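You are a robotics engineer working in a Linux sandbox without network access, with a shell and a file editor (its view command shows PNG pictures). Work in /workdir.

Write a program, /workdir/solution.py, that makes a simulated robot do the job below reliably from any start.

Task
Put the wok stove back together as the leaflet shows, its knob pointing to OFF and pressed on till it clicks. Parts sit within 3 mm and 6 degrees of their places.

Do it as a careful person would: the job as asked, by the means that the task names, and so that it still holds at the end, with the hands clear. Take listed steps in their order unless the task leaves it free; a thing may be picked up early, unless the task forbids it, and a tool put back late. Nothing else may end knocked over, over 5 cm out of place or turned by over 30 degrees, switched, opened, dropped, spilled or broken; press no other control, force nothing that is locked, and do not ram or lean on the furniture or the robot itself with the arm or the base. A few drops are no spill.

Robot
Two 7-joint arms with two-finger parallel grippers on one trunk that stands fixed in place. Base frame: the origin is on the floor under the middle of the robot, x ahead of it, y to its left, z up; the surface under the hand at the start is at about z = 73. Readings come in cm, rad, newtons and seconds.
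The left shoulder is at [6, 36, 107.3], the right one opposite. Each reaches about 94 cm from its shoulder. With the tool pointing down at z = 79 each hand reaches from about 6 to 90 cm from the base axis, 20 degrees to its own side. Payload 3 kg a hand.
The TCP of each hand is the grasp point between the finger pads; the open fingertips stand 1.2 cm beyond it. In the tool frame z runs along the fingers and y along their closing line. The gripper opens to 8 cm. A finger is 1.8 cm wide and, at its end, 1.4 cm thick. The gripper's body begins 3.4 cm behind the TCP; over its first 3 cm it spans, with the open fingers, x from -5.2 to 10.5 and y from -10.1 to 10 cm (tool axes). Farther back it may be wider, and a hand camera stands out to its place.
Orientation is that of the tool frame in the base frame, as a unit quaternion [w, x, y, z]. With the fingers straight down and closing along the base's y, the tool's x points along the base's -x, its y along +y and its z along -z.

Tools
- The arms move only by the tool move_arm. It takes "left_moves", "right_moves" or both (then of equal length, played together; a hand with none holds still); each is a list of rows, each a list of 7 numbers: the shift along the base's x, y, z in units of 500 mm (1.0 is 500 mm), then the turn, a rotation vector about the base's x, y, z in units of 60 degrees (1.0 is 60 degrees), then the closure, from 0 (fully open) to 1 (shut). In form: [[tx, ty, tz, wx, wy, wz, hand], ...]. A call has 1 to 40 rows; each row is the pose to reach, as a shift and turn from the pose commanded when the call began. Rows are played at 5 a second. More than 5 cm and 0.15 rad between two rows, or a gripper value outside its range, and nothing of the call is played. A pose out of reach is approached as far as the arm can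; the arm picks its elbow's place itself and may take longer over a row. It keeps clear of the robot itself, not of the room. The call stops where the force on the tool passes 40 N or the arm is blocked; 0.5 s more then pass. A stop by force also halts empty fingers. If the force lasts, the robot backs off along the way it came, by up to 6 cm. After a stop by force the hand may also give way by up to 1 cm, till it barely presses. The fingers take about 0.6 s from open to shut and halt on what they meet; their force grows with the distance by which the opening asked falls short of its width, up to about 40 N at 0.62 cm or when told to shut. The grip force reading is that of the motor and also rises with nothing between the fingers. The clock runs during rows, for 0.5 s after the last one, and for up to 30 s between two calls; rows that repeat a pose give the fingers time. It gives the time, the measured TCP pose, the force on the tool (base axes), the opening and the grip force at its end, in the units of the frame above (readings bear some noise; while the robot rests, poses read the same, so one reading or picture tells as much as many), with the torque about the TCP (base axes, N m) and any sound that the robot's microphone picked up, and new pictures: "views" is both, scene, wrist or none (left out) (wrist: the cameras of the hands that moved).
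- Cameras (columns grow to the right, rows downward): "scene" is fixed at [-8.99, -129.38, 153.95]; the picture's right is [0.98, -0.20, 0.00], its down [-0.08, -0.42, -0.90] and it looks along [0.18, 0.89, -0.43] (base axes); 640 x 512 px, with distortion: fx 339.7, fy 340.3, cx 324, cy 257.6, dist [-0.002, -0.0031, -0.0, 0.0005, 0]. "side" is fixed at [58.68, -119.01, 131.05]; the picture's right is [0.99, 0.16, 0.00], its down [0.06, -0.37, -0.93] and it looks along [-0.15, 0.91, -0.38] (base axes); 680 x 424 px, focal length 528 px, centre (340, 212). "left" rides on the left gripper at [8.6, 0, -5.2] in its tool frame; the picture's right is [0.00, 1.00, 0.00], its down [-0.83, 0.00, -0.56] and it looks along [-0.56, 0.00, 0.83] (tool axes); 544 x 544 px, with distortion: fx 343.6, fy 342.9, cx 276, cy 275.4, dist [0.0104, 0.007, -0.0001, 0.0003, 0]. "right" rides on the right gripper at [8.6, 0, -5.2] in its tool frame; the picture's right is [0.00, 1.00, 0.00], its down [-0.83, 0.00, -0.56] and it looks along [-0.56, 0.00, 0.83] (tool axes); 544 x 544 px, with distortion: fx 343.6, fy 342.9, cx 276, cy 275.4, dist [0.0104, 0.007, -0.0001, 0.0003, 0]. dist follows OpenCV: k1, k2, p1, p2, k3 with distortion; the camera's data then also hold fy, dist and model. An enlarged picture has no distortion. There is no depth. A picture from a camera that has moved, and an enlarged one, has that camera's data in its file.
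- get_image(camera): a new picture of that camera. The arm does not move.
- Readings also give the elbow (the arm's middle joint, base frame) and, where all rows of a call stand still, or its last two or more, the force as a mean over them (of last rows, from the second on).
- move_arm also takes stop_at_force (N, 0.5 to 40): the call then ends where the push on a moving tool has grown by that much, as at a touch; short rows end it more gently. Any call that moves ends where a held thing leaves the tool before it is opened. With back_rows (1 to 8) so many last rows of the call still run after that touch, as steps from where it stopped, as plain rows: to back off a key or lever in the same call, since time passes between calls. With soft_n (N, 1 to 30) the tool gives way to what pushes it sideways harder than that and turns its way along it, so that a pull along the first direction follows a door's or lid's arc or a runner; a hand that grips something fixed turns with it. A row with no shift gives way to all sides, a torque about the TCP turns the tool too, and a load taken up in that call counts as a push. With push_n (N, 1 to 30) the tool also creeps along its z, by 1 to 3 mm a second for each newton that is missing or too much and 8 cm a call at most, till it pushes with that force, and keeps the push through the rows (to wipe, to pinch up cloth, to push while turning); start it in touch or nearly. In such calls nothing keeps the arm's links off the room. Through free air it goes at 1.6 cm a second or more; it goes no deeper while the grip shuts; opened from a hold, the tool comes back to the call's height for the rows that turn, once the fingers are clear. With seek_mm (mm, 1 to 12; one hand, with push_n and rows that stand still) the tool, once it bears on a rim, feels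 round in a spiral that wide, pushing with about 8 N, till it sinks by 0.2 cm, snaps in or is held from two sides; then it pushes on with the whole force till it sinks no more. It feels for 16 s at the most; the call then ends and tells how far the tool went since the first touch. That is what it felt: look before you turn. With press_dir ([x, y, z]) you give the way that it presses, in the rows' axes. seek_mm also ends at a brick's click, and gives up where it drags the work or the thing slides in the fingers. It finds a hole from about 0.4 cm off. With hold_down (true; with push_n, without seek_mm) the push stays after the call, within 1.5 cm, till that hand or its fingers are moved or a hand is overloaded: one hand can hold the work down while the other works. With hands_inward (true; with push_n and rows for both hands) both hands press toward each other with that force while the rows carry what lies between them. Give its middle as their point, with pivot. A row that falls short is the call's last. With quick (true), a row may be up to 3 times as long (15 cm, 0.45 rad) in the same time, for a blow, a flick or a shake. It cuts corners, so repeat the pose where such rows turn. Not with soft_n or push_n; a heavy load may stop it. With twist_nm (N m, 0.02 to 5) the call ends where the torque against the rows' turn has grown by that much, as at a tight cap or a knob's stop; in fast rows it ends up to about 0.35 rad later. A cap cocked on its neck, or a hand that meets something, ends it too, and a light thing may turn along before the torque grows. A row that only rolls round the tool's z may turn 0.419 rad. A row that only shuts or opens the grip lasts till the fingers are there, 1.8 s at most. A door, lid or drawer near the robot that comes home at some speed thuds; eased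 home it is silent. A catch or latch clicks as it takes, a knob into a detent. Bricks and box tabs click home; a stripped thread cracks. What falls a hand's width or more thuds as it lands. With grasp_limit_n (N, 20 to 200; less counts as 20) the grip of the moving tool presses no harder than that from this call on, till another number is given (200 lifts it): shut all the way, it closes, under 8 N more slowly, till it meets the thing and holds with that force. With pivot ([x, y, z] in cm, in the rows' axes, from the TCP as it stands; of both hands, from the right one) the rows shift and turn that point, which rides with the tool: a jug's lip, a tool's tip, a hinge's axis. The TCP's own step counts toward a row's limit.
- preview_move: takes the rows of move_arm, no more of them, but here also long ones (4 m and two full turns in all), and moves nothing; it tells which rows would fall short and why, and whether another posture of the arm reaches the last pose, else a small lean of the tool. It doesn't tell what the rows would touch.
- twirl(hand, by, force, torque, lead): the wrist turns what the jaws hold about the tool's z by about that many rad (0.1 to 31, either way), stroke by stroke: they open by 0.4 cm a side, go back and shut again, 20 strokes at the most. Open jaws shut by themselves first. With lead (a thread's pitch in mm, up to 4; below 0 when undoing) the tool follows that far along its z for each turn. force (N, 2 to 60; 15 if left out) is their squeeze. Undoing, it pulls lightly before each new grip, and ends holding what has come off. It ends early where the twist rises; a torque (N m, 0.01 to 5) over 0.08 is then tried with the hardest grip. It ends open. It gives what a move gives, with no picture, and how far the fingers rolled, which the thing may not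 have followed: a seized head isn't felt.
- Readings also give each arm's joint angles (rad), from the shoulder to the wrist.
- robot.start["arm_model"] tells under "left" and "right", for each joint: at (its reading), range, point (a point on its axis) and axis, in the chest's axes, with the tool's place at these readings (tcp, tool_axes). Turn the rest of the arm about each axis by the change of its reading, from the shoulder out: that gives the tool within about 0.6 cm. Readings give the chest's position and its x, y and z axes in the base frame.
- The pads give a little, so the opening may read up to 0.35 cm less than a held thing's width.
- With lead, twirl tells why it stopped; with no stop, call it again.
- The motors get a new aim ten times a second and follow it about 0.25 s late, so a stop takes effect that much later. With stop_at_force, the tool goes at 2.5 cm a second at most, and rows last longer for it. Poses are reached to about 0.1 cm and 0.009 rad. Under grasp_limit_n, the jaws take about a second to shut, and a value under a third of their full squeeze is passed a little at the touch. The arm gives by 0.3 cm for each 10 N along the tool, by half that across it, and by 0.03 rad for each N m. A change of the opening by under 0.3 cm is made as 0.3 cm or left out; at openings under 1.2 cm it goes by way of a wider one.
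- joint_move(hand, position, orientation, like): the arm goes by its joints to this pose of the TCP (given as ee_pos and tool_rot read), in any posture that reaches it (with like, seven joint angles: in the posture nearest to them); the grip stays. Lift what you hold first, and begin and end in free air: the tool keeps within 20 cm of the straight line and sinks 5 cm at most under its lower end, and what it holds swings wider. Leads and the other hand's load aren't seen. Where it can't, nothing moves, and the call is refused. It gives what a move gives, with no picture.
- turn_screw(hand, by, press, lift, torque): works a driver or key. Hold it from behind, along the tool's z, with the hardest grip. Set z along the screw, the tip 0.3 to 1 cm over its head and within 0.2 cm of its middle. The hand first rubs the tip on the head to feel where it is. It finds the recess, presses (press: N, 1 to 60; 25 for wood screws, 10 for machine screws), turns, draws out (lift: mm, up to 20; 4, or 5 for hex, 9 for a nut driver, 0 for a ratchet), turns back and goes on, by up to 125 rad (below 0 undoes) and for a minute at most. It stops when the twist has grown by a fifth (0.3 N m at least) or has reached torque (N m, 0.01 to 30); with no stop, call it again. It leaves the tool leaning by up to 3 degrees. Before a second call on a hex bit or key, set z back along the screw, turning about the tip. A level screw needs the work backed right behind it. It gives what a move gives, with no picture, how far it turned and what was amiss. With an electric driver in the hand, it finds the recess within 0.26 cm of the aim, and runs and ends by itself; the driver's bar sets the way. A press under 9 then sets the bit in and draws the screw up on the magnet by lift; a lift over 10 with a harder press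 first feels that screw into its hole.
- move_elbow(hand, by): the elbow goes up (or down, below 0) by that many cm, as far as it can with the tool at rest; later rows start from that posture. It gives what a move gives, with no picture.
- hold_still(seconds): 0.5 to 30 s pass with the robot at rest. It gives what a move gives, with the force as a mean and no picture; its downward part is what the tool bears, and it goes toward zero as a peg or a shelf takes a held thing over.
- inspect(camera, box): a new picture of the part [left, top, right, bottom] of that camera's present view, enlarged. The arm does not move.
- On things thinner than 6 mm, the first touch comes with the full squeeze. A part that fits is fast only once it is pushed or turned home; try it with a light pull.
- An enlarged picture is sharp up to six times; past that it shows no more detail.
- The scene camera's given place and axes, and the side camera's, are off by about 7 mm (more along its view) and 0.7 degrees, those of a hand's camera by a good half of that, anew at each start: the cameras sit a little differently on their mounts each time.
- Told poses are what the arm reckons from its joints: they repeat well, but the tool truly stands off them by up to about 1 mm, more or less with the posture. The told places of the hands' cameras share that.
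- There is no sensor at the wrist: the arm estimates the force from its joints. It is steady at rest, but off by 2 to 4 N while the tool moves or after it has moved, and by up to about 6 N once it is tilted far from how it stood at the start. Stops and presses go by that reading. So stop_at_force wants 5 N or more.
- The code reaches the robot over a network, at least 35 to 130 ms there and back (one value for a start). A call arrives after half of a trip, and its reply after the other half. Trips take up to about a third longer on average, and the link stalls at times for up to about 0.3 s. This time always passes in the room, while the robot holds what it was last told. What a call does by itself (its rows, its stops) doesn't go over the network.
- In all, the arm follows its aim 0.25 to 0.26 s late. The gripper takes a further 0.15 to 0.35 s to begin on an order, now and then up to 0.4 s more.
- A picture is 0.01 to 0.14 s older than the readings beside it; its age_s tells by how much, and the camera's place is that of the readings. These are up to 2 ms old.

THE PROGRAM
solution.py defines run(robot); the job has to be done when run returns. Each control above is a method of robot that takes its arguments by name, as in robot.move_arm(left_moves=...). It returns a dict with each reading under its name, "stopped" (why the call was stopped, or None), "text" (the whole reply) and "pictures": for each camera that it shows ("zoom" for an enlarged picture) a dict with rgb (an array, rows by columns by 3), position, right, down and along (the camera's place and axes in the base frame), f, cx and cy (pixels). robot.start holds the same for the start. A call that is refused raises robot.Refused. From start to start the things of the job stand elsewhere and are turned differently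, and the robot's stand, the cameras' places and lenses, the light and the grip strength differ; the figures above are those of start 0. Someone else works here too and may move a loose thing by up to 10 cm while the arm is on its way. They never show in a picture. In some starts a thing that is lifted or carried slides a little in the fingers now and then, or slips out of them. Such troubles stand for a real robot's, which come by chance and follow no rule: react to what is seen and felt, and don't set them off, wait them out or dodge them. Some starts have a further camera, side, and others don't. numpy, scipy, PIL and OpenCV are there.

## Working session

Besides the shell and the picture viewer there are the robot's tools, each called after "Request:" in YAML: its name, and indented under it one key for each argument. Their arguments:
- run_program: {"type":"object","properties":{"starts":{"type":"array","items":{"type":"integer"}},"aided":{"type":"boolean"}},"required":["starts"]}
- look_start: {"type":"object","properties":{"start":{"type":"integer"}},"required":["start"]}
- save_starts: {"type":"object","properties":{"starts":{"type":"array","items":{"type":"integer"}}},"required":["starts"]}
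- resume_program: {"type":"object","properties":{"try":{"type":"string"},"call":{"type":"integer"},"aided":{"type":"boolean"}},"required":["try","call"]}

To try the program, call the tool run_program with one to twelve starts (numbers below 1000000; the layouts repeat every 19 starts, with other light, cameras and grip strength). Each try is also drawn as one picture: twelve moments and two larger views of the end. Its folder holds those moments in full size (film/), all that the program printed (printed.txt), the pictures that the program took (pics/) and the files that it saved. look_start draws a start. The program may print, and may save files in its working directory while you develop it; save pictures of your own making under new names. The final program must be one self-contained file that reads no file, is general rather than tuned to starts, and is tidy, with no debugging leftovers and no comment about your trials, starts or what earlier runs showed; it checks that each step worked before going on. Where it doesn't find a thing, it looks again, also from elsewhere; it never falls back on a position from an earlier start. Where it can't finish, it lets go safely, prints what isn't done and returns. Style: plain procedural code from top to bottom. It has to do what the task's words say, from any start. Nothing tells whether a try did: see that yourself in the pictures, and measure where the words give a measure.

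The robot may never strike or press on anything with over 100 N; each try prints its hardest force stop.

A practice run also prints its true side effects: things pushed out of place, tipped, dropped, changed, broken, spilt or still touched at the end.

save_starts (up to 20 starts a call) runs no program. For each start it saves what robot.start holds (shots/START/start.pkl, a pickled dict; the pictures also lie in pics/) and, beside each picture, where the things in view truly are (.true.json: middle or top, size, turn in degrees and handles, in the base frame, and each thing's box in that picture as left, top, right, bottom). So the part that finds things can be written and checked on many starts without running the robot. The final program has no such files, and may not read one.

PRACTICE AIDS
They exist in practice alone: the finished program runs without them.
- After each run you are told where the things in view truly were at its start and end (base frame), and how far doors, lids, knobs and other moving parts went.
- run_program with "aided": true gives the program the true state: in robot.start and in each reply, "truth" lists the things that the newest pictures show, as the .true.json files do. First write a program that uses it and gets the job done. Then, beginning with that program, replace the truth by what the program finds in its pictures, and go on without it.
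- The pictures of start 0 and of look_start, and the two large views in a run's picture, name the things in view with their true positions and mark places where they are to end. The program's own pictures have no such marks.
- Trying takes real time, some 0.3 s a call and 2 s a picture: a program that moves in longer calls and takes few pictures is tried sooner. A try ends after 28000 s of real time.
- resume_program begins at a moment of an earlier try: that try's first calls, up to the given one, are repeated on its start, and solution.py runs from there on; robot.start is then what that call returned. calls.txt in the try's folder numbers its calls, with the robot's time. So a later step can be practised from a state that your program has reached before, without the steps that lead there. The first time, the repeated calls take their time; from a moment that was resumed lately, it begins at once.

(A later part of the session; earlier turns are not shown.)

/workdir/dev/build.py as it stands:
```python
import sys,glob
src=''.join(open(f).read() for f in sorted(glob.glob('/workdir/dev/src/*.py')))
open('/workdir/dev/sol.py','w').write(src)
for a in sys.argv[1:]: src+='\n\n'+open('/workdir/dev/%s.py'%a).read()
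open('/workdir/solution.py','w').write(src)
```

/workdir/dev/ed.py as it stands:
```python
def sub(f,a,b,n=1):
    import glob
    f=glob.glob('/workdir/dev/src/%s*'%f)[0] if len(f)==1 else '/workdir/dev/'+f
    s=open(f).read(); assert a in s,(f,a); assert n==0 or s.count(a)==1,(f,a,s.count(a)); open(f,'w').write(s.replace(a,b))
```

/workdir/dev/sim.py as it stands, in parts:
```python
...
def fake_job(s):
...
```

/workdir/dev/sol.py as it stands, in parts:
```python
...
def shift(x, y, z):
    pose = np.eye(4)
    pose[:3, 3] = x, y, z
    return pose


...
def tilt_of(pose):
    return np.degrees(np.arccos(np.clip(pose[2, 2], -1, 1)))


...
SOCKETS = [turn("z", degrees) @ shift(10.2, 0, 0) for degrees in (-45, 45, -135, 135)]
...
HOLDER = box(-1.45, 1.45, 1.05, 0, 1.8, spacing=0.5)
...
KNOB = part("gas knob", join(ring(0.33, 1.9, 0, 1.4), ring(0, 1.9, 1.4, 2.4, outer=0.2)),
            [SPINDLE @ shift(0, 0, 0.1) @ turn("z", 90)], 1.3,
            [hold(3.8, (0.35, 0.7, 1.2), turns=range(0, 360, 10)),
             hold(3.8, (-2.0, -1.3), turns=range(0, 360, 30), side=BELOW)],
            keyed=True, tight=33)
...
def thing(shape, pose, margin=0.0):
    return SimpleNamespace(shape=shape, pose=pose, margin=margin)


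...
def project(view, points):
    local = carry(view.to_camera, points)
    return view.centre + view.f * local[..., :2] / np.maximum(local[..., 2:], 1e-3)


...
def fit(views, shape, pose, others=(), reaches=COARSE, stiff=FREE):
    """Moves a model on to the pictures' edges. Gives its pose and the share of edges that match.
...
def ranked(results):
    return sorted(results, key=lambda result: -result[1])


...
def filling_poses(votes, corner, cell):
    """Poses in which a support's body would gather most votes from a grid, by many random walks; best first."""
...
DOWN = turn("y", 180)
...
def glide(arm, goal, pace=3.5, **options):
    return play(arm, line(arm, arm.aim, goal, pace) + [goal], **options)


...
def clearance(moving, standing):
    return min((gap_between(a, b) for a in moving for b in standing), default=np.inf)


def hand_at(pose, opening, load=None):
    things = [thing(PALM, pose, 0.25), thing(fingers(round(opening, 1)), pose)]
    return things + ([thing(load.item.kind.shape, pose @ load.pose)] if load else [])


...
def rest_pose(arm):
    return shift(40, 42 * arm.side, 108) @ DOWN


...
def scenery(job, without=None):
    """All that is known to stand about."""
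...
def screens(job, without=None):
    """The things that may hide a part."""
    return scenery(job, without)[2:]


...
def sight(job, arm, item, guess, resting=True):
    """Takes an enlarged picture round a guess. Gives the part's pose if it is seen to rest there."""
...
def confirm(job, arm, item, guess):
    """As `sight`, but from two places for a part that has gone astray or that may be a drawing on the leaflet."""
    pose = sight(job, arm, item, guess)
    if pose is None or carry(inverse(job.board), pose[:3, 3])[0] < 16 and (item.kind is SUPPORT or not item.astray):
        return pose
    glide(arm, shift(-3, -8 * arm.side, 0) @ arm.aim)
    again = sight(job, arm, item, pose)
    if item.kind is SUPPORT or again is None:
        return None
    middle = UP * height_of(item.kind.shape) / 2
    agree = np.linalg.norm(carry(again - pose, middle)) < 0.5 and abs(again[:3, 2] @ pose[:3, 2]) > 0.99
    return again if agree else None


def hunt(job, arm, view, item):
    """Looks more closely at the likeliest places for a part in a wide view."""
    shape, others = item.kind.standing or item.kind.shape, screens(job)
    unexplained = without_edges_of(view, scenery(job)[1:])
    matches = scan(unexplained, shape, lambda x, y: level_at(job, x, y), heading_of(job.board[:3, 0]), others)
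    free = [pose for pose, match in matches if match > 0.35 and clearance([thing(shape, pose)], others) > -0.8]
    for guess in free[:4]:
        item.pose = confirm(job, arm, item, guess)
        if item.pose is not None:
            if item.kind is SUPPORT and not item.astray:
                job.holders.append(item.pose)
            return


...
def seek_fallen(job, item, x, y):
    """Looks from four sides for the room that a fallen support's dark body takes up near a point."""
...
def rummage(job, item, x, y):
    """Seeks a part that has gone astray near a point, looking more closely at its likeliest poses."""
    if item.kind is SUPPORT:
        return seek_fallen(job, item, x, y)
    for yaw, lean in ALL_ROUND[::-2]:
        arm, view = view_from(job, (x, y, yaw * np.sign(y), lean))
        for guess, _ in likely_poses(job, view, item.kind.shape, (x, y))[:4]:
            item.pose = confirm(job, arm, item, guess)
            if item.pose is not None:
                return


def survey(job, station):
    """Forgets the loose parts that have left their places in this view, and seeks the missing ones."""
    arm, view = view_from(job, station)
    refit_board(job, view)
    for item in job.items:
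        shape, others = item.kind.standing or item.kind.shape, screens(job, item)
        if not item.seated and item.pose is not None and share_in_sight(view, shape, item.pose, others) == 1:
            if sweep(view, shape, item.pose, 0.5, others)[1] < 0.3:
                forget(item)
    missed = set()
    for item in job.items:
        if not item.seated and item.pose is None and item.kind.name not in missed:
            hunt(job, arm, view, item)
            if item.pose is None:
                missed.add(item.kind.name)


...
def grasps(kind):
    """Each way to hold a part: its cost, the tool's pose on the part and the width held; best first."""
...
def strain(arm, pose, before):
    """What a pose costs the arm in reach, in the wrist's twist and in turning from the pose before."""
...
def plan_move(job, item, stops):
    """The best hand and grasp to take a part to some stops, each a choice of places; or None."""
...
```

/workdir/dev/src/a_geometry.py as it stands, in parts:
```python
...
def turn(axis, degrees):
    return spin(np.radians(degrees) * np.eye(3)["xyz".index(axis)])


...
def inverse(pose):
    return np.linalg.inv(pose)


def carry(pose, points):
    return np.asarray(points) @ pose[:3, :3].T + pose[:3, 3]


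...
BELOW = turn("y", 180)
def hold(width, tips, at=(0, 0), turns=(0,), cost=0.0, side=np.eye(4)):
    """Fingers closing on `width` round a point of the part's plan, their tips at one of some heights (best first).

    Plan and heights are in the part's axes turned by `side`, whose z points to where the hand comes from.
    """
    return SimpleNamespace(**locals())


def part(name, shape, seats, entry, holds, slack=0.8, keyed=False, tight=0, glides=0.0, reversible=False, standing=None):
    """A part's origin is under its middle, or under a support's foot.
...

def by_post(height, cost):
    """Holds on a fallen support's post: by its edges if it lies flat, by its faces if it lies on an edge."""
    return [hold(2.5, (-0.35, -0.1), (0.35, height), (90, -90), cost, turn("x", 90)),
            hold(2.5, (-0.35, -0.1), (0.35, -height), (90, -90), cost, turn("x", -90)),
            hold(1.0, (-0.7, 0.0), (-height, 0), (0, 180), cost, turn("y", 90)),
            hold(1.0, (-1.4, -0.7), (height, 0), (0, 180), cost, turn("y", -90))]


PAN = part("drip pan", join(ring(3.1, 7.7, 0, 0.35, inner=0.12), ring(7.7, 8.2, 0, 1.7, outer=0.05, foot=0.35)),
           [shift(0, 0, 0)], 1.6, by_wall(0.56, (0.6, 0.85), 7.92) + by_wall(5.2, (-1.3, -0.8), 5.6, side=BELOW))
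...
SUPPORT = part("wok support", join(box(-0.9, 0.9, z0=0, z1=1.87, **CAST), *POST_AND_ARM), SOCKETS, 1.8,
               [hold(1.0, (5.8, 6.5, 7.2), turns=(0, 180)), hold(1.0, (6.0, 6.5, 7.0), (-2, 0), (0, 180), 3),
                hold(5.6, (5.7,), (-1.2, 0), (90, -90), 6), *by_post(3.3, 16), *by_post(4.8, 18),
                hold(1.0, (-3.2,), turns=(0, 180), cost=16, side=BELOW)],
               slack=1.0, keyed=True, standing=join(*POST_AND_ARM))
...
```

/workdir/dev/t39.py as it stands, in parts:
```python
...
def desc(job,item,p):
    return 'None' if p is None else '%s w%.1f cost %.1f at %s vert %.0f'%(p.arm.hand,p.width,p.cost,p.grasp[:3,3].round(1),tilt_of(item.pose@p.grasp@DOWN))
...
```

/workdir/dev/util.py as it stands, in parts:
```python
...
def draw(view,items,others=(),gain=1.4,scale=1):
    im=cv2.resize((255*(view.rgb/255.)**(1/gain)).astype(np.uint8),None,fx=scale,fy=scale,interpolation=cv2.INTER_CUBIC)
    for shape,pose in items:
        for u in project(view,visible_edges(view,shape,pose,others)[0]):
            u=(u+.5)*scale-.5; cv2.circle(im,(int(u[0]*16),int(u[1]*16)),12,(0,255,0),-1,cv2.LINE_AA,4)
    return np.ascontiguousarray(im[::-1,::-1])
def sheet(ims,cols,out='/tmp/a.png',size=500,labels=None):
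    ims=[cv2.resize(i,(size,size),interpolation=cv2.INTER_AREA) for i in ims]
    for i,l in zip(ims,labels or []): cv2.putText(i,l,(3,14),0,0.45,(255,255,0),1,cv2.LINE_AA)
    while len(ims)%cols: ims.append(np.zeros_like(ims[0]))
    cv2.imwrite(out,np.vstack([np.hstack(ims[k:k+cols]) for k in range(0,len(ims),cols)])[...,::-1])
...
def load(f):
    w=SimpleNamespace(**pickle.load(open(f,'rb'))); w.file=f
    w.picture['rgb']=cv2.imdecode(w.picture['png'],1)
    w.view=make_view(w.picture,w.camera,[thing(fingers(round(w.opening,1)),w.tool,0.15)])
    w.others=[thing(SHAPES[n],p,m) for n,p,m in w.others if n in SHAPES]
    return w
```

```bash
cd /workdir/runs/055_start104; grep -n "DROPPED on" log.txt; awk '/SEATED centre cap/{f=1} f' log.txt | cut -c1-190 | grep -v "  stove" | head -150
```

```text
120:[294 473s] DROPPED on purpose wok support [70.94  8.07 97.91]
149:[347 586s] DROPPED on purpose wok support [72.39 18.79 92.2 ]
[261 403s] SEATED centre cap [ 0.05 -0.05  0.01] t0.2 h0.4
[261 403s] BEGIN check_rings
[264 406s]   measure ring cap [0.79] OK [69.28  8.04 84.32] t0.2 h-0.3 moved [ 0.26 -0.05 -0.02] 0.2deg
[264 406s] NOT SEATED ring cap [ 0.26 -0.05 -0.02] t0.2 h-0.4
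[264 406s] BEGIN nudge
[274 431s] END nudge None
[280 444s]   measure ring cap [0.79] OK [69.16  8.1  84.32] t0.1 h-0.3 moved [ 0.1  -0.01 -0.02] 0.1deg
[280 444s] SEATED ring cap [ 0.1  -0.01 -0.02] t0.1 h-0.4
[280 444s] END check_rings True
[280 444s] plan wok support left w1.0 cost 0.0 yaw 0 lean 0 [0. 0. 7.] reach 26.4 (0.0s)
[280 444s] plan wok support left w1.0 cost 1.7 yaw 0 lean 10 [0.   0.   7.14] reach 29.6 (0.1s)
[285 456s]   measure wok support [0.86] OK [59.92 38.65 74.27] t0.0 h0.0 moved [ 0.04  0.02 -0.  ] 0.0deg
[285 456s] plan wok support left w1.0 cost 1.7 yaw 0 lean 10 [0.   0.   7.14] reach 29.5 (0.1s)
[288 460s]   measure wok support [0.81] OK [59.89 38.65 74.27] t0.0 h0.0 moved [-0.03  0.    0.  ] 0.0deg
[292 467s] PICKED wok support 1.0
[294 473s] DROPPED on purpose wok support [70.94  8.07 97.91]
[304 492s] END rummage wok support [70.94  8.07] [66.6  16.99 83.79] t93.3 h-45.3 19s
[304 492s] plan wok support None
[304 492s] BEGIN make_room
[304 492s] plan wok support left w1.0 cost 0.9 yaw -180 lean 0 [-0.  0.  7.] reach 26.4 (0.0s)
[304 492s] END make_room None
[304 492s] plan wok support left w1.0 cost 0.9 yaw -180 lean 0 [-0.  0.  7.] reach 26.4 (0.1s)
[304 492s] plan wok support left w1.0 cost 2.9 yaw 0 lean 10 [0.   0.   7.14] reach 29.6 (0.2s)
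[308 523s]   measure wok support [0.86] OK [59.9  33.15 74.27] t0.0 h0.0 moved [ 0.01  0.02 -0.  ] 0.0deg
[308 523s] plan wok support left w1.0 cost 1.7 yaw 0 lean 10 [-0.   -0.    7.14] reach 29.6 (0.1s)
[311 528s]   measure wok support [0.83] OK [59.88 33.14 74.27] t0.0 h0.0 moved [-0.02 -0.01  0.  ] 0.0deg
[315 535s] PICKED wok support 1.0
[319 542s]   measure wok support [0.89] OK [74.5  -1.03 85.12] t0.6 h-44.5 moved [0.11 0.1  0.02] 0.4deg
[323 546s]   measure wok support [0.88] OK [74.49 -1.05 84.05] t0.4 h-45.0 moved [-0.    0.03 -0.  ] 0.1deg
[330 556s] lower short 0.02 off [ 0.01 -0.04  0.02] yaw -45 reach 5.0
[335 562s]   measure wok support [0.81] OK [76.41  0.96 81.27] t0.0 h-44.9 moved [-0.04  0.    0.  ] 0.0deg
[335 562s] SEATED wok support [-0.03 -0.03  0.  ] t0.0 h0.0
[335 562s] plan wok support None
[335 562s] BEGIN make_room
[335 562s] plan wok support left w1.0 cost 0.3 yaw 0 lean 0 [ 0. -0.  7.] reach 25.8 (0.0s)
[335 562s] END make_room None
[335 562s] plan wok support left w1.0 cost 0.3 yaw 0 lean 0 [ 0. -0.  7.] reach 25.8 (0.0s)
[335 562s] plan wok support left w1.0 cost 0.6 yaw 0 lean 0 [ 0. -0.  7.] reach 25.8 (0.1s)
[338 570s]   measure wok support [0.82] OK [59.89 27.64 74.27] t0.0 h0.0 moved [-0.    0.02  0.  ] 0.0deg
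[338 570s] plan wok support left w1.0 cost 0.3 yaw 0 lean 0 [-0.  0.  7.] reach 25.8 (0.1s)
[341 574s]   measure wok support [0.87] OK [59.91 27.63 74.27] t0.0 h0.0 moved [ 0.02 -0.01  0.  ] 0.0deg
[345 582s] PICKED wok support 1.0
[347 586s] DROPPED on purpose wok support [72.39 18.79 92.2 ]
[356 603s] END rummage wok support [72.39 18.79] [70.97 20.03 81.29] t0.2 h34.1 19s
[356 603s] plan wok support left w1.0 cost 0.2 yaw -146 lean 0 [-0.  0.  7.] reach 13.8 (0.0s)
[356 603s] plan wok support left w1.0 cost 0.2 yaw -146 lean 0 [-0.  0.  7.] reach 13.8 (0.1s)
[359 627s]   measure wok support [0.87] OK [70.95 20.01 81.23] t0.1 h33.8 moved [-0.01 -0.02 -0.06] 0.2deg
[359 627s] plan wok support left w1.0 cost 0.1 yaw -146 lean 0 [-0. -0.  7.] reach 13.7 (0.1s)
[362 632s]   measure wok support [0.82] OK [70.95 19.96 81.25] t0.2 h33.8 moved [-0.01 -0.05  0.02] 0.2deg
[366 639s] PICKED wok support 1.0
[369 642s]   measure wok support [0.84] OK [74.61 17.28 85.08] t0.4 h45.1 moved [ 0.12 -0.06 -0.01] 0.3deg
[373 646s]   measure wok support [0.88] OK [74.47 17.28 84.18] t0.5 h45.0 moved [ 0.   -0.02  0.05] 0.2deg
[380 657s] lower short 0.00 off [-0.03 -0.04  0.  ] yaw -135 reach 7.4
[385 663s]   measure wok support [0.77] OK [76.53 15.31 81.27] t0.0 h45.0 moved [ 0.05 -0.05  0.  ] 0.0deg
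[385 663s] SEATED wok support [ 0.   -0.07  0.  ] t0.0 h-0.0
[385 663s] plan wok support None
[385 663s] BEGIN make_room
[385 663s] plan wok support left w1.0 cost 0.9 yaw -0 lean 0 [-0.  0.  7.] reach 25.8 (0.0s)
[385 663s] END make_room None
[385 663s] plan wok support left w1.0 cost 0.9 yaw -0 lean 0 [-0.  0.  7.] reach 25.8 (0.0s)
[385 663s] plan wok support left w1.0 cost 1.8 yaw -0 lean 0 [-0.  0.  7.] reach 25.8 (0.1s)
[389 673s]   measure wok support [0.87] OK [59.52 44.13 74.29] t2.7 h0.0 moved [-0.34  0.01 -0.01] 2.5deg
[389 673s] plan wok support left w1.0 cost 0.9 yaw 0 lean 0 [ 0. -0.  7.] reach 25.0 (0.0s)
[392 677s]   measure wok support [0.88] OK [59.9  44.1  74.27] t0.2 h-0.0 moved [ 0.38 -0.03 -0.02] 2.7deg
[396 685s] PICKED wok support 1.0
[400 693s]   measure wok support [0.89] OK [60.31  3.05 85.09] t0.4 h-135.1 moved [0.18 0.16 0.01] 0.3deg
[404 697s]   measure wok support [0.91] OK [60.03  2.85 84.04] t0.3 h-135.1 moved [-0.01 -0.   -0.  ] 0.0deg
[411 708s] lower short 0.00 off [-0.    0.04 -0.  ] yaw -135 reach 14.7
[416 714s]   measure wok support [0.8] OK [62.09  0.92 81.27] t0.0 h-134.9 moved [ 0.04 -0.01 -0.  ] 0.0deg
[416 714s] SEATED wok support [-0.02  0.03 -0.  ] t0.0 h0.0
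[416 714s] plan wok support None
[416 714s] BEGIN make_room
[416 714s] END make_room None
[425 735s] END rummage wok support [66.6  16.99] None 16s
[425 735s] survey (66, 22, 0, -15)
[429 758s]   measure wok support [0.47, 0.37] NO [75.02 20.58 74.23] t2.8 h-0.2 moved [-0.29 -0.34 -0.03] 2.8deg
[430 758s]   measure wok support [0.47, 0.42] NO [72.76 20.59 74.47] t8.6 h0.2 moved [ 0.66 -0.33  0.2 ] 8.6deg
[431 758s]   measure wok support [0.44, 0.44] NO [57.37 20.19 74.25] t2.2 h0.0 moved [ 1.27 -0.97 -0.01] 2.2deg
[432 758s]   measure wok support [0.11, 0.65] OK [58.37  2.61 77.12] t49.7 h25.7 moved [-3.5   8.01  2.86] 49.7deg
[432 758s] missing ['wok support']
[432 758s] survey (80, 12, -170, -35)
[436 768s]   measure wok support [0.28, 0.29] NO [ 90.63 -13.33  72.36] t1.4 h-0.6 moved [ 0.27  0.21 -0.7 ] 1.4deg
[436 768s] missing ['wok support']
[436 768s] survey (64, -1, 0, -15)
[442 782s]   measure wok support [0.66, 0.58] NO [94.68 -1.28 74.66] t7.4 h-0.3 moved [-1.01 -0.05  1.6 ] 7.4deg
[443 782s]   measure wok support [0.14, 0.2] NO [ 51.32 -27.32  73.16] t5.2 h1.2 moved [0.81 0.95 0.11] 5.2deg
[444 782s]   measure wok support [0.59, 0.56] NO [87.89 -0.29 74.44] t1.9 h0.0 moved [-0.21  0.08  0.18] 1.9deg
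[444 782s] missing ['wok support']
[444 782s] survey (48, 38, 0, -25)
[449 793s]   measure wok support [0.67, 0.67] NO [24.54 32.28 71.04] t8.9 h-0.5 moved [-1.75 -1.09 -2.02] 8.9deg
[449 793s] missing ['wok support']
[449 793s] survey (72, 45, -60, -15)
[451 799s] missing ['wok support']
[451 799s] survey (42, 1, 0, -30)
[455 806s]   measure wok support [0.23, 0.17] NO [ 24.31 -31.09  73.61] t5.8 h0.8 moved [ 0.   -1.14  0.56] 5.8deg
[456 806s]   measure wok support [0.42, 0.43] NO [23.38  9.36 70.68] t12.2 h-0.5 moved [-2.57  0.68 -2.38] 12.2deg
[456 806s] missing ['wok support']
[456 806s] survey (80, -12, 170, -35)
[462 821s]   measure wok support [0.36, 0.26] NO [ 94.32 -46.73  70.41] t11.0 h-0.5 moved [ 0.27 -1.6  -2.65] 11.0deg
[463 821s]   measure wok support [0.48, 0.57] NO [ 94.21 -12.27  74.01] t5.9 h0.6 moved [-0.18 -0.03  0.95] 5.9deg
[464 821s]   measure wok support [0.44, 0.35] NO [62.76 -5.5  74.23] t10.1 h-1.7 moved [-1.    0.45 -0.02] 10.1deg
[465 821s]   measure wok support [0.34, 0.32] NO [87.24 -2.02 73.11] t4.4 h0.8 moved [ 0.17  0.72 -1.14] 4.4deg
[465 821s] missing ['wok support']
[465 821s] survey (66, -22, 0, -15)
[468 832s] missing ['wok support']
[468 832s] survey (48, -38, 0, -25)
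[471 836s]   measure wok support [0.3, 0.47] NO [ 86.79 -30.58  73.31] t3.8 h5.2 moved [1.42 0.51 0.26] 3.8deg
[471 836s] missing ['wok support']
[471 836s] survey (72, -45, 60, -15)
[474 841s]   measure wok support [0.42, 0.44] NO [ 42.84 -57.38  72.72] t5.0 h0.2 moved [-0.82  0.33 -0.34] 5.0deg
[475 841s]   measure wok support [0.35, 0.5] OK [ 40.28 -58.83  73.21] t8.5 h0.3 moved [ 2.42 -0.97  0.15] 8.5deg
[475 841s] missing []
[475 841s] plan wok support right w1.0 cost 0.4 yaw 0 lean 0 [0. 0. 7.] reach 41.8 (0.0s)
[475 841s] plan wok support right w1.0 cost 2.1 yaw 0 lean 0 [0. 0. 7.] reach 41.8 (0.1s)
[478 848s]   measure wok support [0.38, 0.46] NO [ 40.86 -59.44  73.22] t1.1 h0.3 moved [ 0.58 -0.61  0.01] 7.8deg
[478 848s] PICK FAILED wok support None
[486 864s] END rummage wok support [ 40.28 -58.83] None 17s
[486 864s] survey (48, -38, 0, -25)
[490 887s]   measure wok support [0.29, 0.47] NO [ 87.32 -30.53  72.96] t6.5 h4.8 moved [ 1.95  0.56 -0.1 ] 6.5deg
[490 887s] missing ['wok support']
[490 887s] survey (72, -45, 60, -15)
[493 892s]   measure wok support [0.36, 0.48] NO [ 39.   -58.84  73.16] t2.1 h0.1 moved [ 1.13 -0.97  0.1 ] 2.1deg
[494 892s]   measure wok support [0.41, 0.45] NO [ 42.72 -57.38  72.83] t5.3 h0.3 moved [-0.6   0.32 -0.23] 5.3deg
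[495 892s]   measure wok support [0.28, 0.35] NO [ 80.57 -52.8   73.07] t8.9 h-0.4 moved [-0.7   0.13  0.02] 8.9deg
[496 892s]   measure wok support [0.3, 0.39] NO [ 88.7  -52.56  73.46] t8.2 h-0.4 moved [0.43 0.46 0.41] 8.2deg
[496 892s] missing ['wok support']
[496 892s] survey (66, -22, 0, -15)
[498 899s] missing ['wok support']
[498 899s] survey (42, 1, 0, -30)
[503 909s]   measure wok support [0.47, 0.45] NO [23.37 10.05 70.65] t14.4 h1.4 moved [-2.58  1.37 -2.41] 14.4deg
[503 909s] missing ['wok support']
[503 909s] survey (80, -12, 170, -35)
[509 924s]   measure wok support [0.34, 0.28] NO [ 94.26 -46.77  70.36] t10.2 h-1.0 moved [ 0.21 -1.64 -2.7 ] 10.2deg
[510 924s]   measure wok support [0.48, 0.57] NO [ 94.76 -12.27  74.4 ] t10.6 h0.5 moved [ 0.36 -0.02  1.35] 10.6deg
[511 924s]   measure wok support [0.4, 0.4] NO [63.75 -5.38 73.97] t4.9 h-2.5 moved [-0.01  0.57 -0.29] 4.9deg
[511 924s] missing ['wok support']
[511 924s] survey (64, -1, 0, -15)
[515 933s]   measure wok support [0.58, 0.58] NO [97.33 -1.24 73.15] t6.9 h-0.5 moved [ 1.23 -0.01  0.09] 6.9deg
[516 933s]   measure wok support [0.12, 0.2] NO [ 51.31 -26.99  73.46] t4.6 h1.6 moved [0.8  1.28 0.41] 4.6deg
[517 933s]   measure wok support [0.58, 0.56] NO [88.21 -0.28 74.37] t0.9 h0.2 moved [0.11 0.09 0.12] 0.9deg
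[517 933s] missing ['wok support']
[517 933s] survey (80, 12, -170, -35)
[523 949s]   measure wok support [0.28, 0.3] NO [ 90.66 -13.34  72.25] t1.1 h-0.5 moved [ 0.3  0.2 -0.8] 1.1deg
[523 949s] missing ['wok support']
[523 949s] survey (66, 22, 0, -15)
[527 958s]   measure wok support [0.49, 0.42] NO [69.28 20.56 74.15] t1.5 h0.0 moved [-0.09 -0.36 -0.1 ] 1.5deg
[528 958s]   measure wok support [0.48, 0.4] NO [73.   20.56 74.06] t5.5 h-0.0 moved [-0.61 -0.37 -0.19] 5.5deg
[529 958s]   measure wok support [0.33, 0.4] NO [63.63 20.56 74.2 ] t3.5 h1.1 moved [ 0.16 -0.6  -0.05] 3.5deg
[530 958s]   measure wok support [0.3, 0.45] NO [73.4  20.18 76.19] t43.6 h-1.3 moved [-6.5  -0.84  1.94] 43.6deg
[530 958s] missing ['wok support']
```

View /workdir/runs/055_start104/film.png

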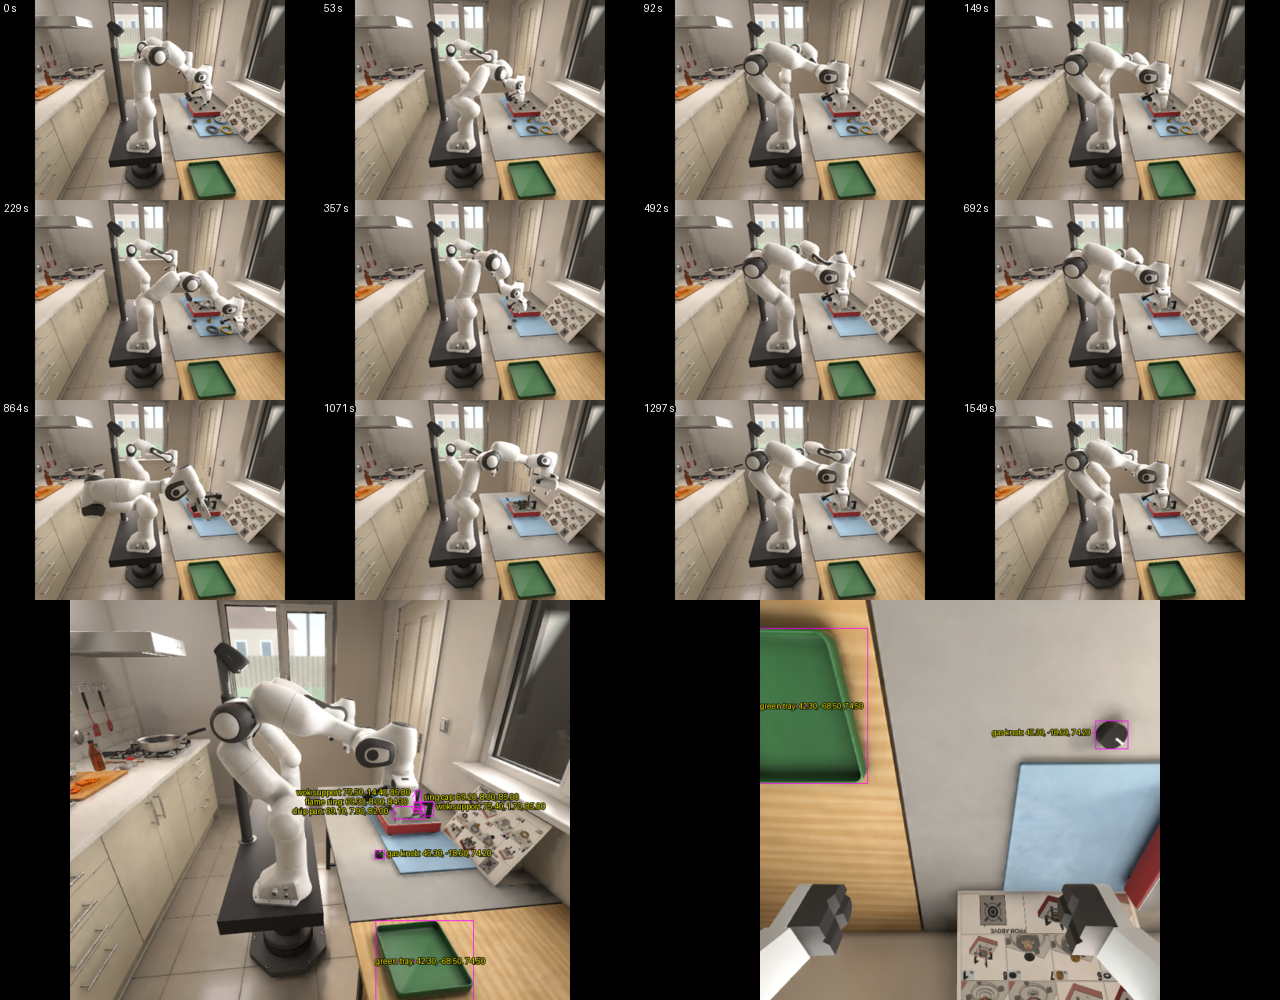

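```bash
cd /workdir/dev; ls ../runs/055_start104/*wide* | head -20; grep "END rummage" ../runs/055_start104/log.txt; cat > /tmp/v.py <<'E'
import sys; sys.path.insert(0,'/workdir/dev')
from util import *
fs=sorted(glob.glob('/workdir/runs/055_start104/*wide*')); ims=[]
for f in fs[:4]+fs[8:12]:
    w=load(f); px=project(w.view,np.array([63,14,83.])).astype(int)
    im=draw(w.view,[],w.others[2:],scale=3)[::-1,::-1]; x,y=(3*px).clip(220,3*544-220)
    ims.append(im[y-220:y+220,x-220:x+220][::-1,::-1].copy())
sheet(ims,4,size=400)
E
python3 /tmp/v.py
```

```text
../runs/055_start104/v298_wide_wok_support.pkl
../runs/055_start104/v300_wide_wok_support.pkl
../runs/055_start104/v302_wide_wok_support.pkl
../runs/055_start104/v304_wide_wok_support.pkl
../runs/055_start104/v350_wide_wok_support.pkl
../runs/055_start104/v352_wide_wok_support.pkl
../runs/055_start104/v354_wide_wok_support.pkl
../runs/055_start104/v356_wide_wok_support.pkl
../runs/055_start104/v419_wide_wok_support.pkl
../runs/055_start104/v421_wide_wok_support.pkl
../runs/055_start104/v423_wide_wok_support.pkl
../runs/055_start104/v425_wide_wok_support.pkl
../runs/055_start104/v480_wide_wok_support.pkl
../runs/055_start104/v482_wide_wok_support.pkl
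../runs/055_start104/v484_wide_wok_support.pkl
../runs/055_start104/v486_wide_wok_support.pkl
../runs/055_start104/v538_wide_wok_support.pkl
../runs/055_start104/v540_wide_wok_support.pkl
../runs/055_start104/v542_wide_wok_support.pkl
../runs/055_start104/v544_wide_wok_support.pkl
[304 492s] END rummage wok support [70.94  8.07] [66.6  16.99 83.79] t93.3 h-45.3 19s
[356 603s] END rummage wok support [72.39 18.79] [70.97 20.03 81.29] t0.2 h34.1 19s
[425 735s] END rummage wok support [66.6  16.99] None 16s
[486 864s] END rummage wok support [ 40.28 -58.83] None 17s
[544 988s] END rummage wok support [ 40.28 -58.83] None 14s
[553 1022s] END rummage wok support [ 48 -38] None 9s
[562 1050s] END rummage wok support [ 72 -45] None 17s
[571 1086s] END rummage wok support [ 66 -22] None 16s
[582 1127s] END rummage wok support [42  1] None 13s
[593 1165s] END rummage wok support [ 80 -12] None 18s
[602 1201s] END rummage wok support [64 -1] [66.37 16.99 83.76] t92.1 h-44.5 16s
[612 1242s] END rummage wok support [66.37 16.99] [66.6  17.01 83.77] t92.9 h-45.1 14s
[621 1277s] END rummage wok support [66.6  17.01] [66.61 17.04 83.8 ] t93.0 h-45.1 14s
[630 1312s] END rummage wok support [66.61 17.04] [66.62 17.04 83.82] t93.2 h-45.2 15s
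[639 1348s] END rummage wok support [66.62 17.04] [66.62 17.04 83.8 ] t93.0 h-45.1 15s
[648 1383s] END rummage wok support [66.62 17.04] [66.62 17.03 83.8 ] t92.9 h-45.1 15s
[657 1418s] END rummage wok support [66.62 17.03] [66.62 17.01 83.77] t93.0 h-45.2 14s
[666 1452s] END rummage wok support [66.62 17.01] [66.63 17.05 83.82] t93.0 h-45.2 14s
[676 1488s] END rummage wok support [66.63 17.05] [66.62 17.05 83.8 ] t93.1 h-45.2 14s
[685 1523s] END rummage wok support [66.62 17.05] [66.61 17.01 83.75] t93.0 h-45.1 14s
```

View /tmp/a.png

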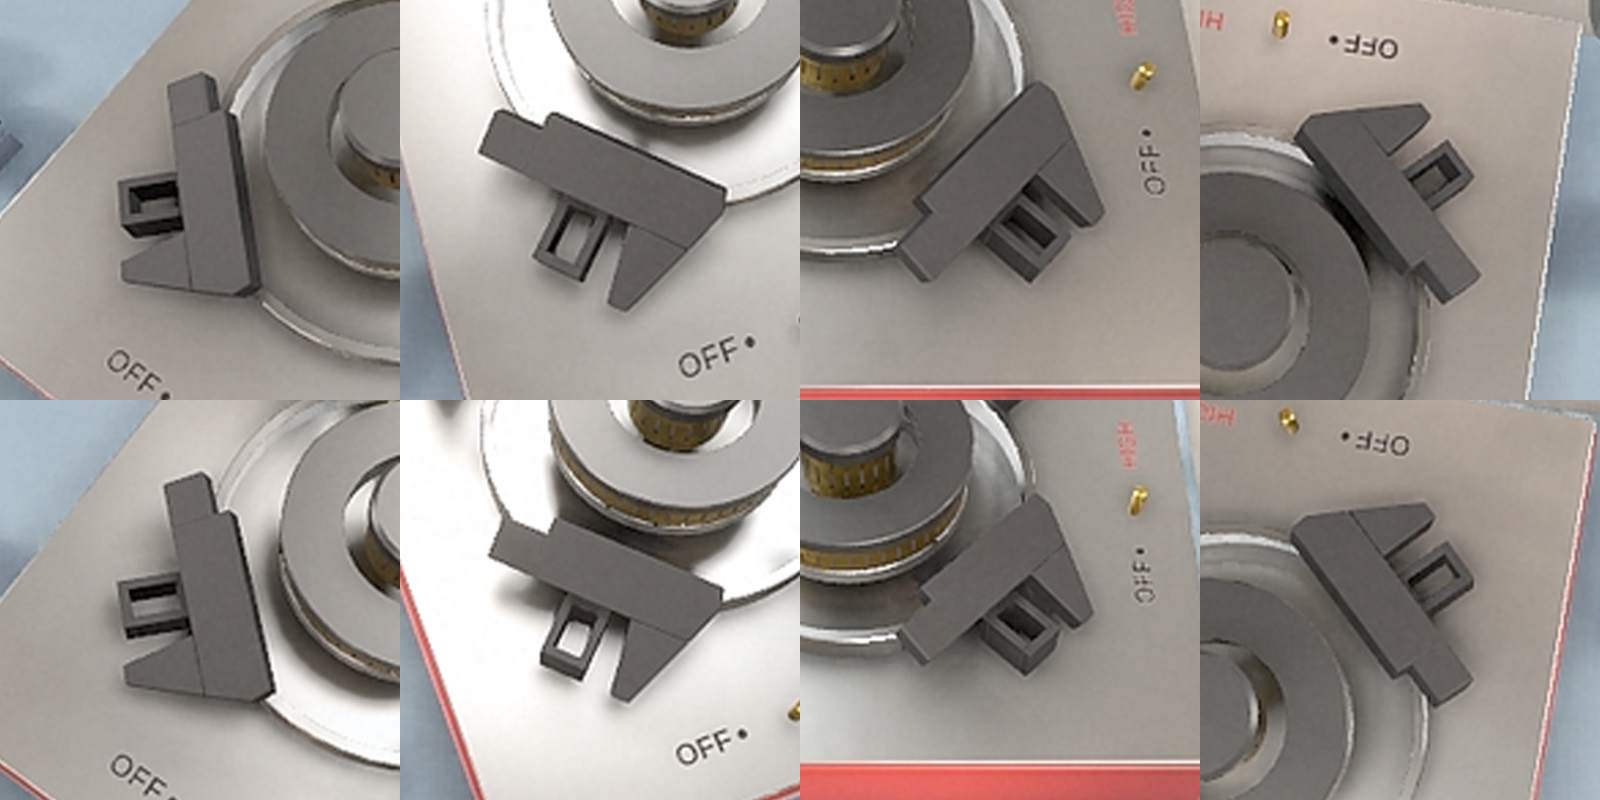

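```bash
cd /workdir/dev; python3 - <<'E'
from ed import sub
s=open('src/a_geometry.py').read()
a=s.index('def by_post'); b=s.index('PAN = part(')
new='''def by_post(height, back, cost):
    """Holds on a fallen support: by its edges if it lies flat, by its faces if it lies on an edge.

    At that height above its foot, it reaches from x = -0.9 to `back`.
    """
    return [hold(0.9 + back, (-0.35, -0.1), ((back - 0.9) / 2, height), (90, -90), cost, turn("x", 90)),
            hold(0.9 + back, (-0.35, -0.1), ((back - 0.9) / 2, -height), (90, -90), cost, turn("x", -90)),
            hold(1.0, (-0.7, 0.0), (-height, 0), (0, 180), cost, turn("y", 90)),
            hold(1.0, (0.2 - back, 0.9 - back), (height, 0), (0, 180), cost, turn("y", -90))]


'''
open('src/a_geometry.py','w').write(s[:a]+new+s[b:])
sub('a','''(90, -90), 6), *by_post(3.3, 16), *by_post(4.8, 18),
                hold(1.0, (-3.2,), turns=(0, 180), cost=16, side=BELOW)],''','''(90, -90), 6), hold(1.0, (-3.2,), (0, 0), (0, 180), 16, BELOW),
                *by_post(3.3, 1.6, 16), *by_post(4.8, 1.6, 18), *by_post(0.85, 0.9, 21)],''')
sub('e','''            if item.kind is SUPPORT and not item.astray:
                job.holders''','''            if item.kind is SUPPORT:
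                job.holders''')
sub('e','''    if pose is None or carry(inverse(job.board), pose[:3, 3])[0] < 16 and (item.kind is SUPPORT or not item.astray):''','''    if pose is None or carry(inverse(job.board), pose[:3, 3])[0] < 16 and not item.astray:''')
sub('e','''        if not item.seated and item.pose is None and item.kind.name not in missed:
''','''        fallen_support = item.kind is SUPPORT and item.astray
        if not item.seated and item.pose is None and item.kind.name not in missed and not fallen_support:
''')
E
python3 build.py; cat t39.py; cat t40.py
```

```text
from sim import *
def setup(rec):
    s,k,stove,board,holders,poses=rec
    job=fake_job(s%19); job.stove,job.board,job.holders=stove,board,holders
    for it in job.items[:6]: it.seated=True
    for it,p in zip(job.items[6:11],poses): it.pose=p
    for a in job.arms: a.stove=stove; a.aim=a.tool=rest_pose(a)
    return job
def desc(job,item,p):
    return 'None' if p is None else '%s w%.1f cost %.1f at %s vert %.0f'%(p.arm.hand,p.width,p.cost,p.grasp[:3,3].round(1),tilt_of(item.pose@p.grasp@DOWN))
if __name__=='__main__':
  for rec in pickle.load(open('fallen.pkl','rb')):
    job=setup(rec); item=job.items[6]; t=time.time()
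    a=plan_move(job,item,[]); b=a and plan_move(job,item,[[job.stove@item.seat]])
    # as the last one: the others seated
    for it in job.items[7:10]: it.seated=True
    c=plan_move(job,item,[])
    print(rec[:2],'t%.0f'%tilt_of(item.pose),'| any:',desc(job,item,a),'| seat:',desc(job,item,b),'| last:',c and round(c.cost,1),'%.0fs'%(time.time()-t),flush=True)
from t39 import *
for rec in pickle.load(open('fallen.pkl','rb')):
    job=setup(rec); item=job.items[6]
    a=plan_move(job,item,[[job.stove@item.seat]])
    if a: continue
    a=plan_move(job,item,[])
    if not a:
        for it in job.items[7:10]: it.seated=True
        a=plan_move(job,item,[])
    if not a: continue
    g=a.arm; g.aim=g.tool=raised(item.pose@a.grasp,3); g.opening=a.width; g.load=SimpleNamespace(item=item,pose=inverse(a.grasp),width=a.width); forget(item)
    def slots(arm):
        solid=[o for o in screens(job) if o.shape is not HOLDER]
        return ''.join('.' if clearance([thing(SUPPORT.shape,s)],solid)<0.3 else 'n' if pose_for(job,arm,[s],arm.aim) is None else 'Y' for s in [h@turn('z',d) for d in(0,180) for h in job.holders])
    line_='%s %s w%.1f at %s z%s direct %s'%(rec[:2],g.hand,a.width,a.grasp[:3,3].round(1),a.grasp[:3,2].round(1),slots(g))
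    place=shift(58,0,job.stove[2,3]+21)@turn('x',45*g.side); goal=pose_for(job,g,spun(place),g.aim)
    if goal is None: print(line_,'no giver pose'); continue
    g.aim=g.tool=goal; job.giving_hand=hand_at(goal,g.opening); item.pose=goal@g.load.pose
    p=plan_move(job,item,[]); print([(round(strain(a,item.pose@w.pose,a.aim),1),round(clearance(hand_at(item.pose@w.pose,2.3),job.giving_hand),2)) for a in job.arms if not a.load for w in grasps(SUPPORT)[:6]]); line_+=' | giver vert %.0f yaw %.0f | %s'%(tilt_of(goal@DOWN),yaw_of(g,goal),desc(job,item,p))
    if p:
        line_+=' yaw %.0f tw %.0f'%(yaw_of(p.arm,item.pose@p.grasp),twist_of(p.arm,item.pose@p.grasp))
        job.giving_hand=[]; t=p.arm; t.aim=item.pose@p.grasp; t.load=SimpleNamespace(item=item,pose=inverse(p.grasp),width=p.width); item.pose=None; g.load=None; line_+=' '+slots(t)
    print(line_,flush=True)
```

```bash
cd /workdir/dev; cat > t46.py <<'E'
from t39 import *
fs=sorted(glob.glob('../runs/055_start104/*wide*'))[8:12]; ws=[load(f) for f in fs]; w=ws[0]
job=fake_job(104%19); job.stove,job.board=w.stove,w.board
for it in job.items[:9]: it.seated=True
for a in job.arms: a.stove=w.stove; a.aim=a.tool=rest_pose(a)
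item=job.items[9]; item.pose=None; item.astray=True
it_=iter(ws); sol.view_from=lambda j,st:(None,next(it_).view)
real=sol.ranked; last=[]
def rk(r): last[:]=list(r); return real(last)
sol.ranked=rk
seek_fallen(job,item,*w.station[:2]); print([(carry(p,[0,0,0]).round(1),round(s,2)) for p,s in real(last)[:4]]); sol.ranked=real
ws=[load(f) for f in sorted(glob.glob('../runs/055_start104/*wide*'))[-4:]]; it_=iter(ws); seek_fallen(job,item,*ws[0].station[:2]); print(item.pose)
print([round(fit([x.view],SUPPORT.shape,item.pose,screens(job,item))[1],2) for x in [load(f) for f in fs]])
R=pickle.load(open('fallen.pkl','rb'))
if not any(r[1]=='055' for r in R): R.append((104,'055',w.stove,w.board,job.holders,[item.pose]+[w.stove@s for s in SOCKETS[:3]]+[job.items[10].pose])); pickle.dump(R,open('fallen.pkl','wb'))
print(desc(job,item,plan_move(job,item,[])))
for way in grasps(SUPPORT):
    P=item.pose@way.pose
    if tilt_of(P@DOWN)<12: print(way.width,way.pose[:3,3].round(1),round(tilt_of(P@DOWN)),[round(strain(a,P,a.aim),1) for a in job.arms],[round(clearance(hand_at(P,way.width+1.3),[o]),2) for o in scenery(job,item)[2:3]+scenery(job,item)[7:]])
E
OMP_NUM_THREADS=1 python3 t46.py
```

```text
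[(array([66.6, 17. , 83.8]), 0.8), (array([66.6, 17. , 83.8]), 0.79), (array([66.6, 17. , 83.8]), 0.79), (array([66.6, 17. , 83.8]), 0.79)]
[[ 0.65 -0.31 -0.69 66.6 ]
 [-0.65  0.23 -0.72 17.01]
 [ 0.39  0.92 -0.05 83.74]
 [ 0.    0.    0.    1.  ]]
[0.75, 0.87, 0.82, 0.85]
left w1.8 cost 23.1 at [0.  0.9 0.8] vert 23
```

```bash
cd /workdir/dev; cat > /tmp/v.py <<'E'
import sys; sys.path.insert(0,'/workdir/dev')
from t39 import *
fs=sorted(glob.glob('../runs/055_start104/*wide*'))[8:12]; ws=[load(f) for f in fs]; w=ws[0]
for o in w.others: print([n for n,s in SHAPES.items() if s is o.shape][:1],o.pose[:3,3])
job=fake_job(104%19); job.stove,job.board=w.stove,w.board
job.holders=[o.pose for o in w.others if o.shape is HOLDER]
for it in job.items[:9]: it.seated=True
job.items[10].pose=[o.pose for o in w.others if o.shape is KNOB.shape][0]
item=job.items[9]; item.pose=None; item.astray=True
it_=iter(ws); sol.view_from=lambda j,st:(None,next(it_).view)
real=sol.ranked; last=[]
def rk(r): last[:]=list(r); return real(last)
sol.ranked=rk
seek_fallen(job,item,*w.station[:2]); print([(carry(p,[0,0,0]).round(1),round(s,2),round(clearance([thing(SUPPORT.shape,p)],scenery(job,item)),2)) for p,s in real(last)[:4]]); print(item.pose,[i for i,r in enumerate(last) if r[1]>0.7])
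E
OMP_NUM_THREADS=1 python3 /tmp/v.py
```

```text
['TABLE'] [67.45  8.18 73.07]
['BOARD'] [67.45  8.18 74.27]
['STOVE'] [69.26  8.16 81.27]
['HOLDER'] [59.88 38.63 74.27]
['HOLDER'] [59.89 33.13 74.27]
['HOLDER'] [59.89 27.62 74.27]
['HOLDER'] [59.87 44.12 74.27]
['drip pan'] [69.26  8.16 81.27]
['burner base'] [69.26  8.16 81.37]
['flame ring'] [69.26  8.16 83.67]
['ring cap'] [69.26  8.16 84.37]
['burner crown'] [69.26  8.16 84.25]
['centre cap'] [69.26  8.16 86.15]
['wok support'] [76.48  0.95 81.27]
['wok support'] [76.46 15.38 81.27]
['wok support'] [62.05  0.94 81.27]
['gas knob'] [ 45.37 -18.5   72.99]
[(array([66.3, 16.7, 85.1]), 0.46, np.float64(-0.15)), (array([65.7, 16.3, 86.5]), 0.41, np.float64(-0.29)), (array([66.4, 17.1, 83. ]), 0.39, np.float64(-0.48)), (array([63.9, 16.8, 88.1]), 0.38, np.float64(-0.05))]
None []
```

```bash
cd /workdir/dev; python3 - <<'E'
from ed import sub
sub('e','''    guesses = filling_poses(votes.reshape(size), corner, 0.5)[:100]
    fits = ranked(fit(views, shape, guess, screens(job), reaches) for guess, _ in guesses)
''','''    guesses = [item.last_seen] + [pose for pose, _ in filling_poses(votes.reshape(size), corner, 0.5)[:100]]
    fits = ranked(fit(views, shape, guess, screens(job), reaches) for guess in guesses)
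''')
sub('e','''    glide(arm, shift(-3, -8 * arm.side, 0) @ arm.aim)
    again = sight(job, arm, item, pose)
    if item.kind is SUPPORT or again is None:
        return None
''','''    if item.kind is SUPPORT:
        return None
    glide(arm, shift(-3, -8 * arm.side, 0) @ arm.aim)
    again = sight(job, arm, item, pose)
    if again is None:
        return None
''')
E
python3 build.py debug supdrop
```

```text
(no output)
```

Request:
run_program:
  starts: [104]

```text
start 104: the program ran to its end; ended at 874 s after 513 calls; force stops 0; side effects: none; picture: runs/056_start104/film.png
truly, at the start (base frame, cm): drip pan middle [73.2, 37.6, 75.0], turned 14.0 degrees; burner base middle [77.8, -12.5, 76.5], turned -90.0 degrees; flame ring middle [76.0, -27.4, 74.9], turned -4.0 degrees; ring cap middle [63.8, -25.5, 74.9], turned -90.0 degrees; burner crown middle [66.3, -12.5, 75.5], turned -90.0 degrees; centre cap middle [52.5, -10.4, 75.0], turned -32.0 degrees; wok support middle [58.6, 44.0, 78.8], turned 0.0 degrees; wok support middle [58.6, 38.5, 78.8], turned 0.0 degrees; wok support middle [58.6, 33.0, 78.8], turned 0.0 degrees; wok support middle [58.6, 27.5, 78.8], turned 0.0 degrees; gas knob middle [45.3, -18.6, 74.2], turned -124.0 degrees; wok stove middle [67.9, 8.0, 78.6], turned -90.0 degrees; blue draining board middle [67.3, 8.0, 74.5], turned -90.0 degrees; stove leaflet middle [94.3, -22.0, 86.3], turned -90.0 degrees
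truly, at the end (base frame, cm): drip pan middle [69.2, 7.9, 82.0], turned 19.0 degrees; burner base middle [69.1, 8.0, 83.6], turned -90.0 degrees; flame ring middle [69.1, 8.0, 84.3], turned -4.0 degrees; ring cap middle [69.1, 8.0, 85.0], turned -90.0 degrees; burner crown middle [69.1, 8.0, 85.5], turned -90.0 degrees; centre cap middle [69.1, 8.0, 86.9], turned -32.0 degrees; wok support middle [75.4, 1.7, 85.8], turned -45.0 degrees; wok support middle [75.4, 14.4, 85.8], turned 45.0 degrees; wok support middle [62.7, 1.7, 85.8], turned -135.0 degrees; wok support middle [62.7, 14.4, 85.8], turned 136.0 degrees; gas knob middle [56.1, 8.0, 82.5], turned -89.0 degrees; green tray middle [42.3, -68.5, 74.5], turned -90.0 degrees
```

```bash
cd /workdir/runs/056_start104; awk '/SEATED centre cap/{f=1} f' log.txt | cut -c1-170 | grep -E "DROPPED|rummage|hand_over|PICK|SEATED|BEGIN|STOP|SHORT|lower"
```

```text
[261 402s] SEATED centre cap [ 0.02 -0.03 -0.03] t0.4 h0.2
[261 402s] BEGIN check_rings
[264 405s] SEATED ring cap [ 0.07 -0.04 -0.02] t0.2 h0.5
[276 429s] PICKED wok support 1.0
[278 434s] DROPPED on purpose wok support [69.11 15.04 97.75]
[287 453s] END rummage wok support [69.11 15.04] [66.6  23.37 74.2 ] t0.5 h-21.2 15s
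[298 489s] PICKED wok support 0.97
[312 508s] lower short 0.03 off [-0.01 -0.03  0.03] yaw -45 reach 5.2
[317 514s] SEATED wok support [-0.05 -0.06 -0.  ] t0.0 h-0.0
[328 533s] PICKED wok support 1.0
[330 537s] DROPPED on purpose wok support [67.2  27.95 93.75]
[339 554s] END rummage wok support [67.2  27.95] [62.77 34.36 74.25] t8.9 h-21.4 14s
[349 585s] PICKED wok support 5.59
[364 607s] lower short -0.01 off [-0.02 -0.06 -0.01] yaw -46 reach 8.1
[369 612s] SEATED wok support [ 0.02 -0.   -0.  ] t0.0 h-1.0
[379 630s] PICKED wok support 1.0
[394 652s] lower short 0.03 off [0.04 0.01 0.03] yaw -135 reach 14.7
[399 658s] SEATED wok support [-0.  0. -0.] t0.0 h0.0
[409 676s] PICKED wok support 1.0
[412 683s] DROPPED on purpose wok support [60.05 13.36 92.61]
[421 701s] END rummage wok support [60.05 13.36] [60.03 15.86 84.24] t106.2 h-65.0 14s
[431 736s] PICKED wok support 2.43
[431 736s] BEGIN hand_over left
[448 772s] END hand_over right
[451 781s] SHORT right row 9 (row 9: joint 1 at its end (1 is at the shoulder); short by 0.8 cm and 0.017 rad)
[451 781s] BEGIN unwind
[452 782s] SHORT right row 2 (row 2: joint 1 at its end (1 is at the shoulder); short by 1.2 cm and 0.0 rad)
[468 810s] lower short -0.06 off [ 0.02 -0.01 -0.06] yaw 46 reach 8.3
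[473 816s] SEATED wok support [-0.   -0.02 -0.  ] t0.0 h0.2
[483 834s] PICKED gas knob 3.79
[502 857s] lower short -0.06 off [-0.07 -0.01 -0.06] yaw 1 reach 13.8
[507 863s] SEATED gas knob [-0.07  0.04 -0.08] t0.3 h0.7
[507 863s] BEGIN check_rings
[510 866s] SEATED ring cap [ 0.08 -0.03 -0.03] t0.2 h0.6
```

```bash
cd /workdir; cp -r dev/src dev/src_v10
```

```text
(no output)
```

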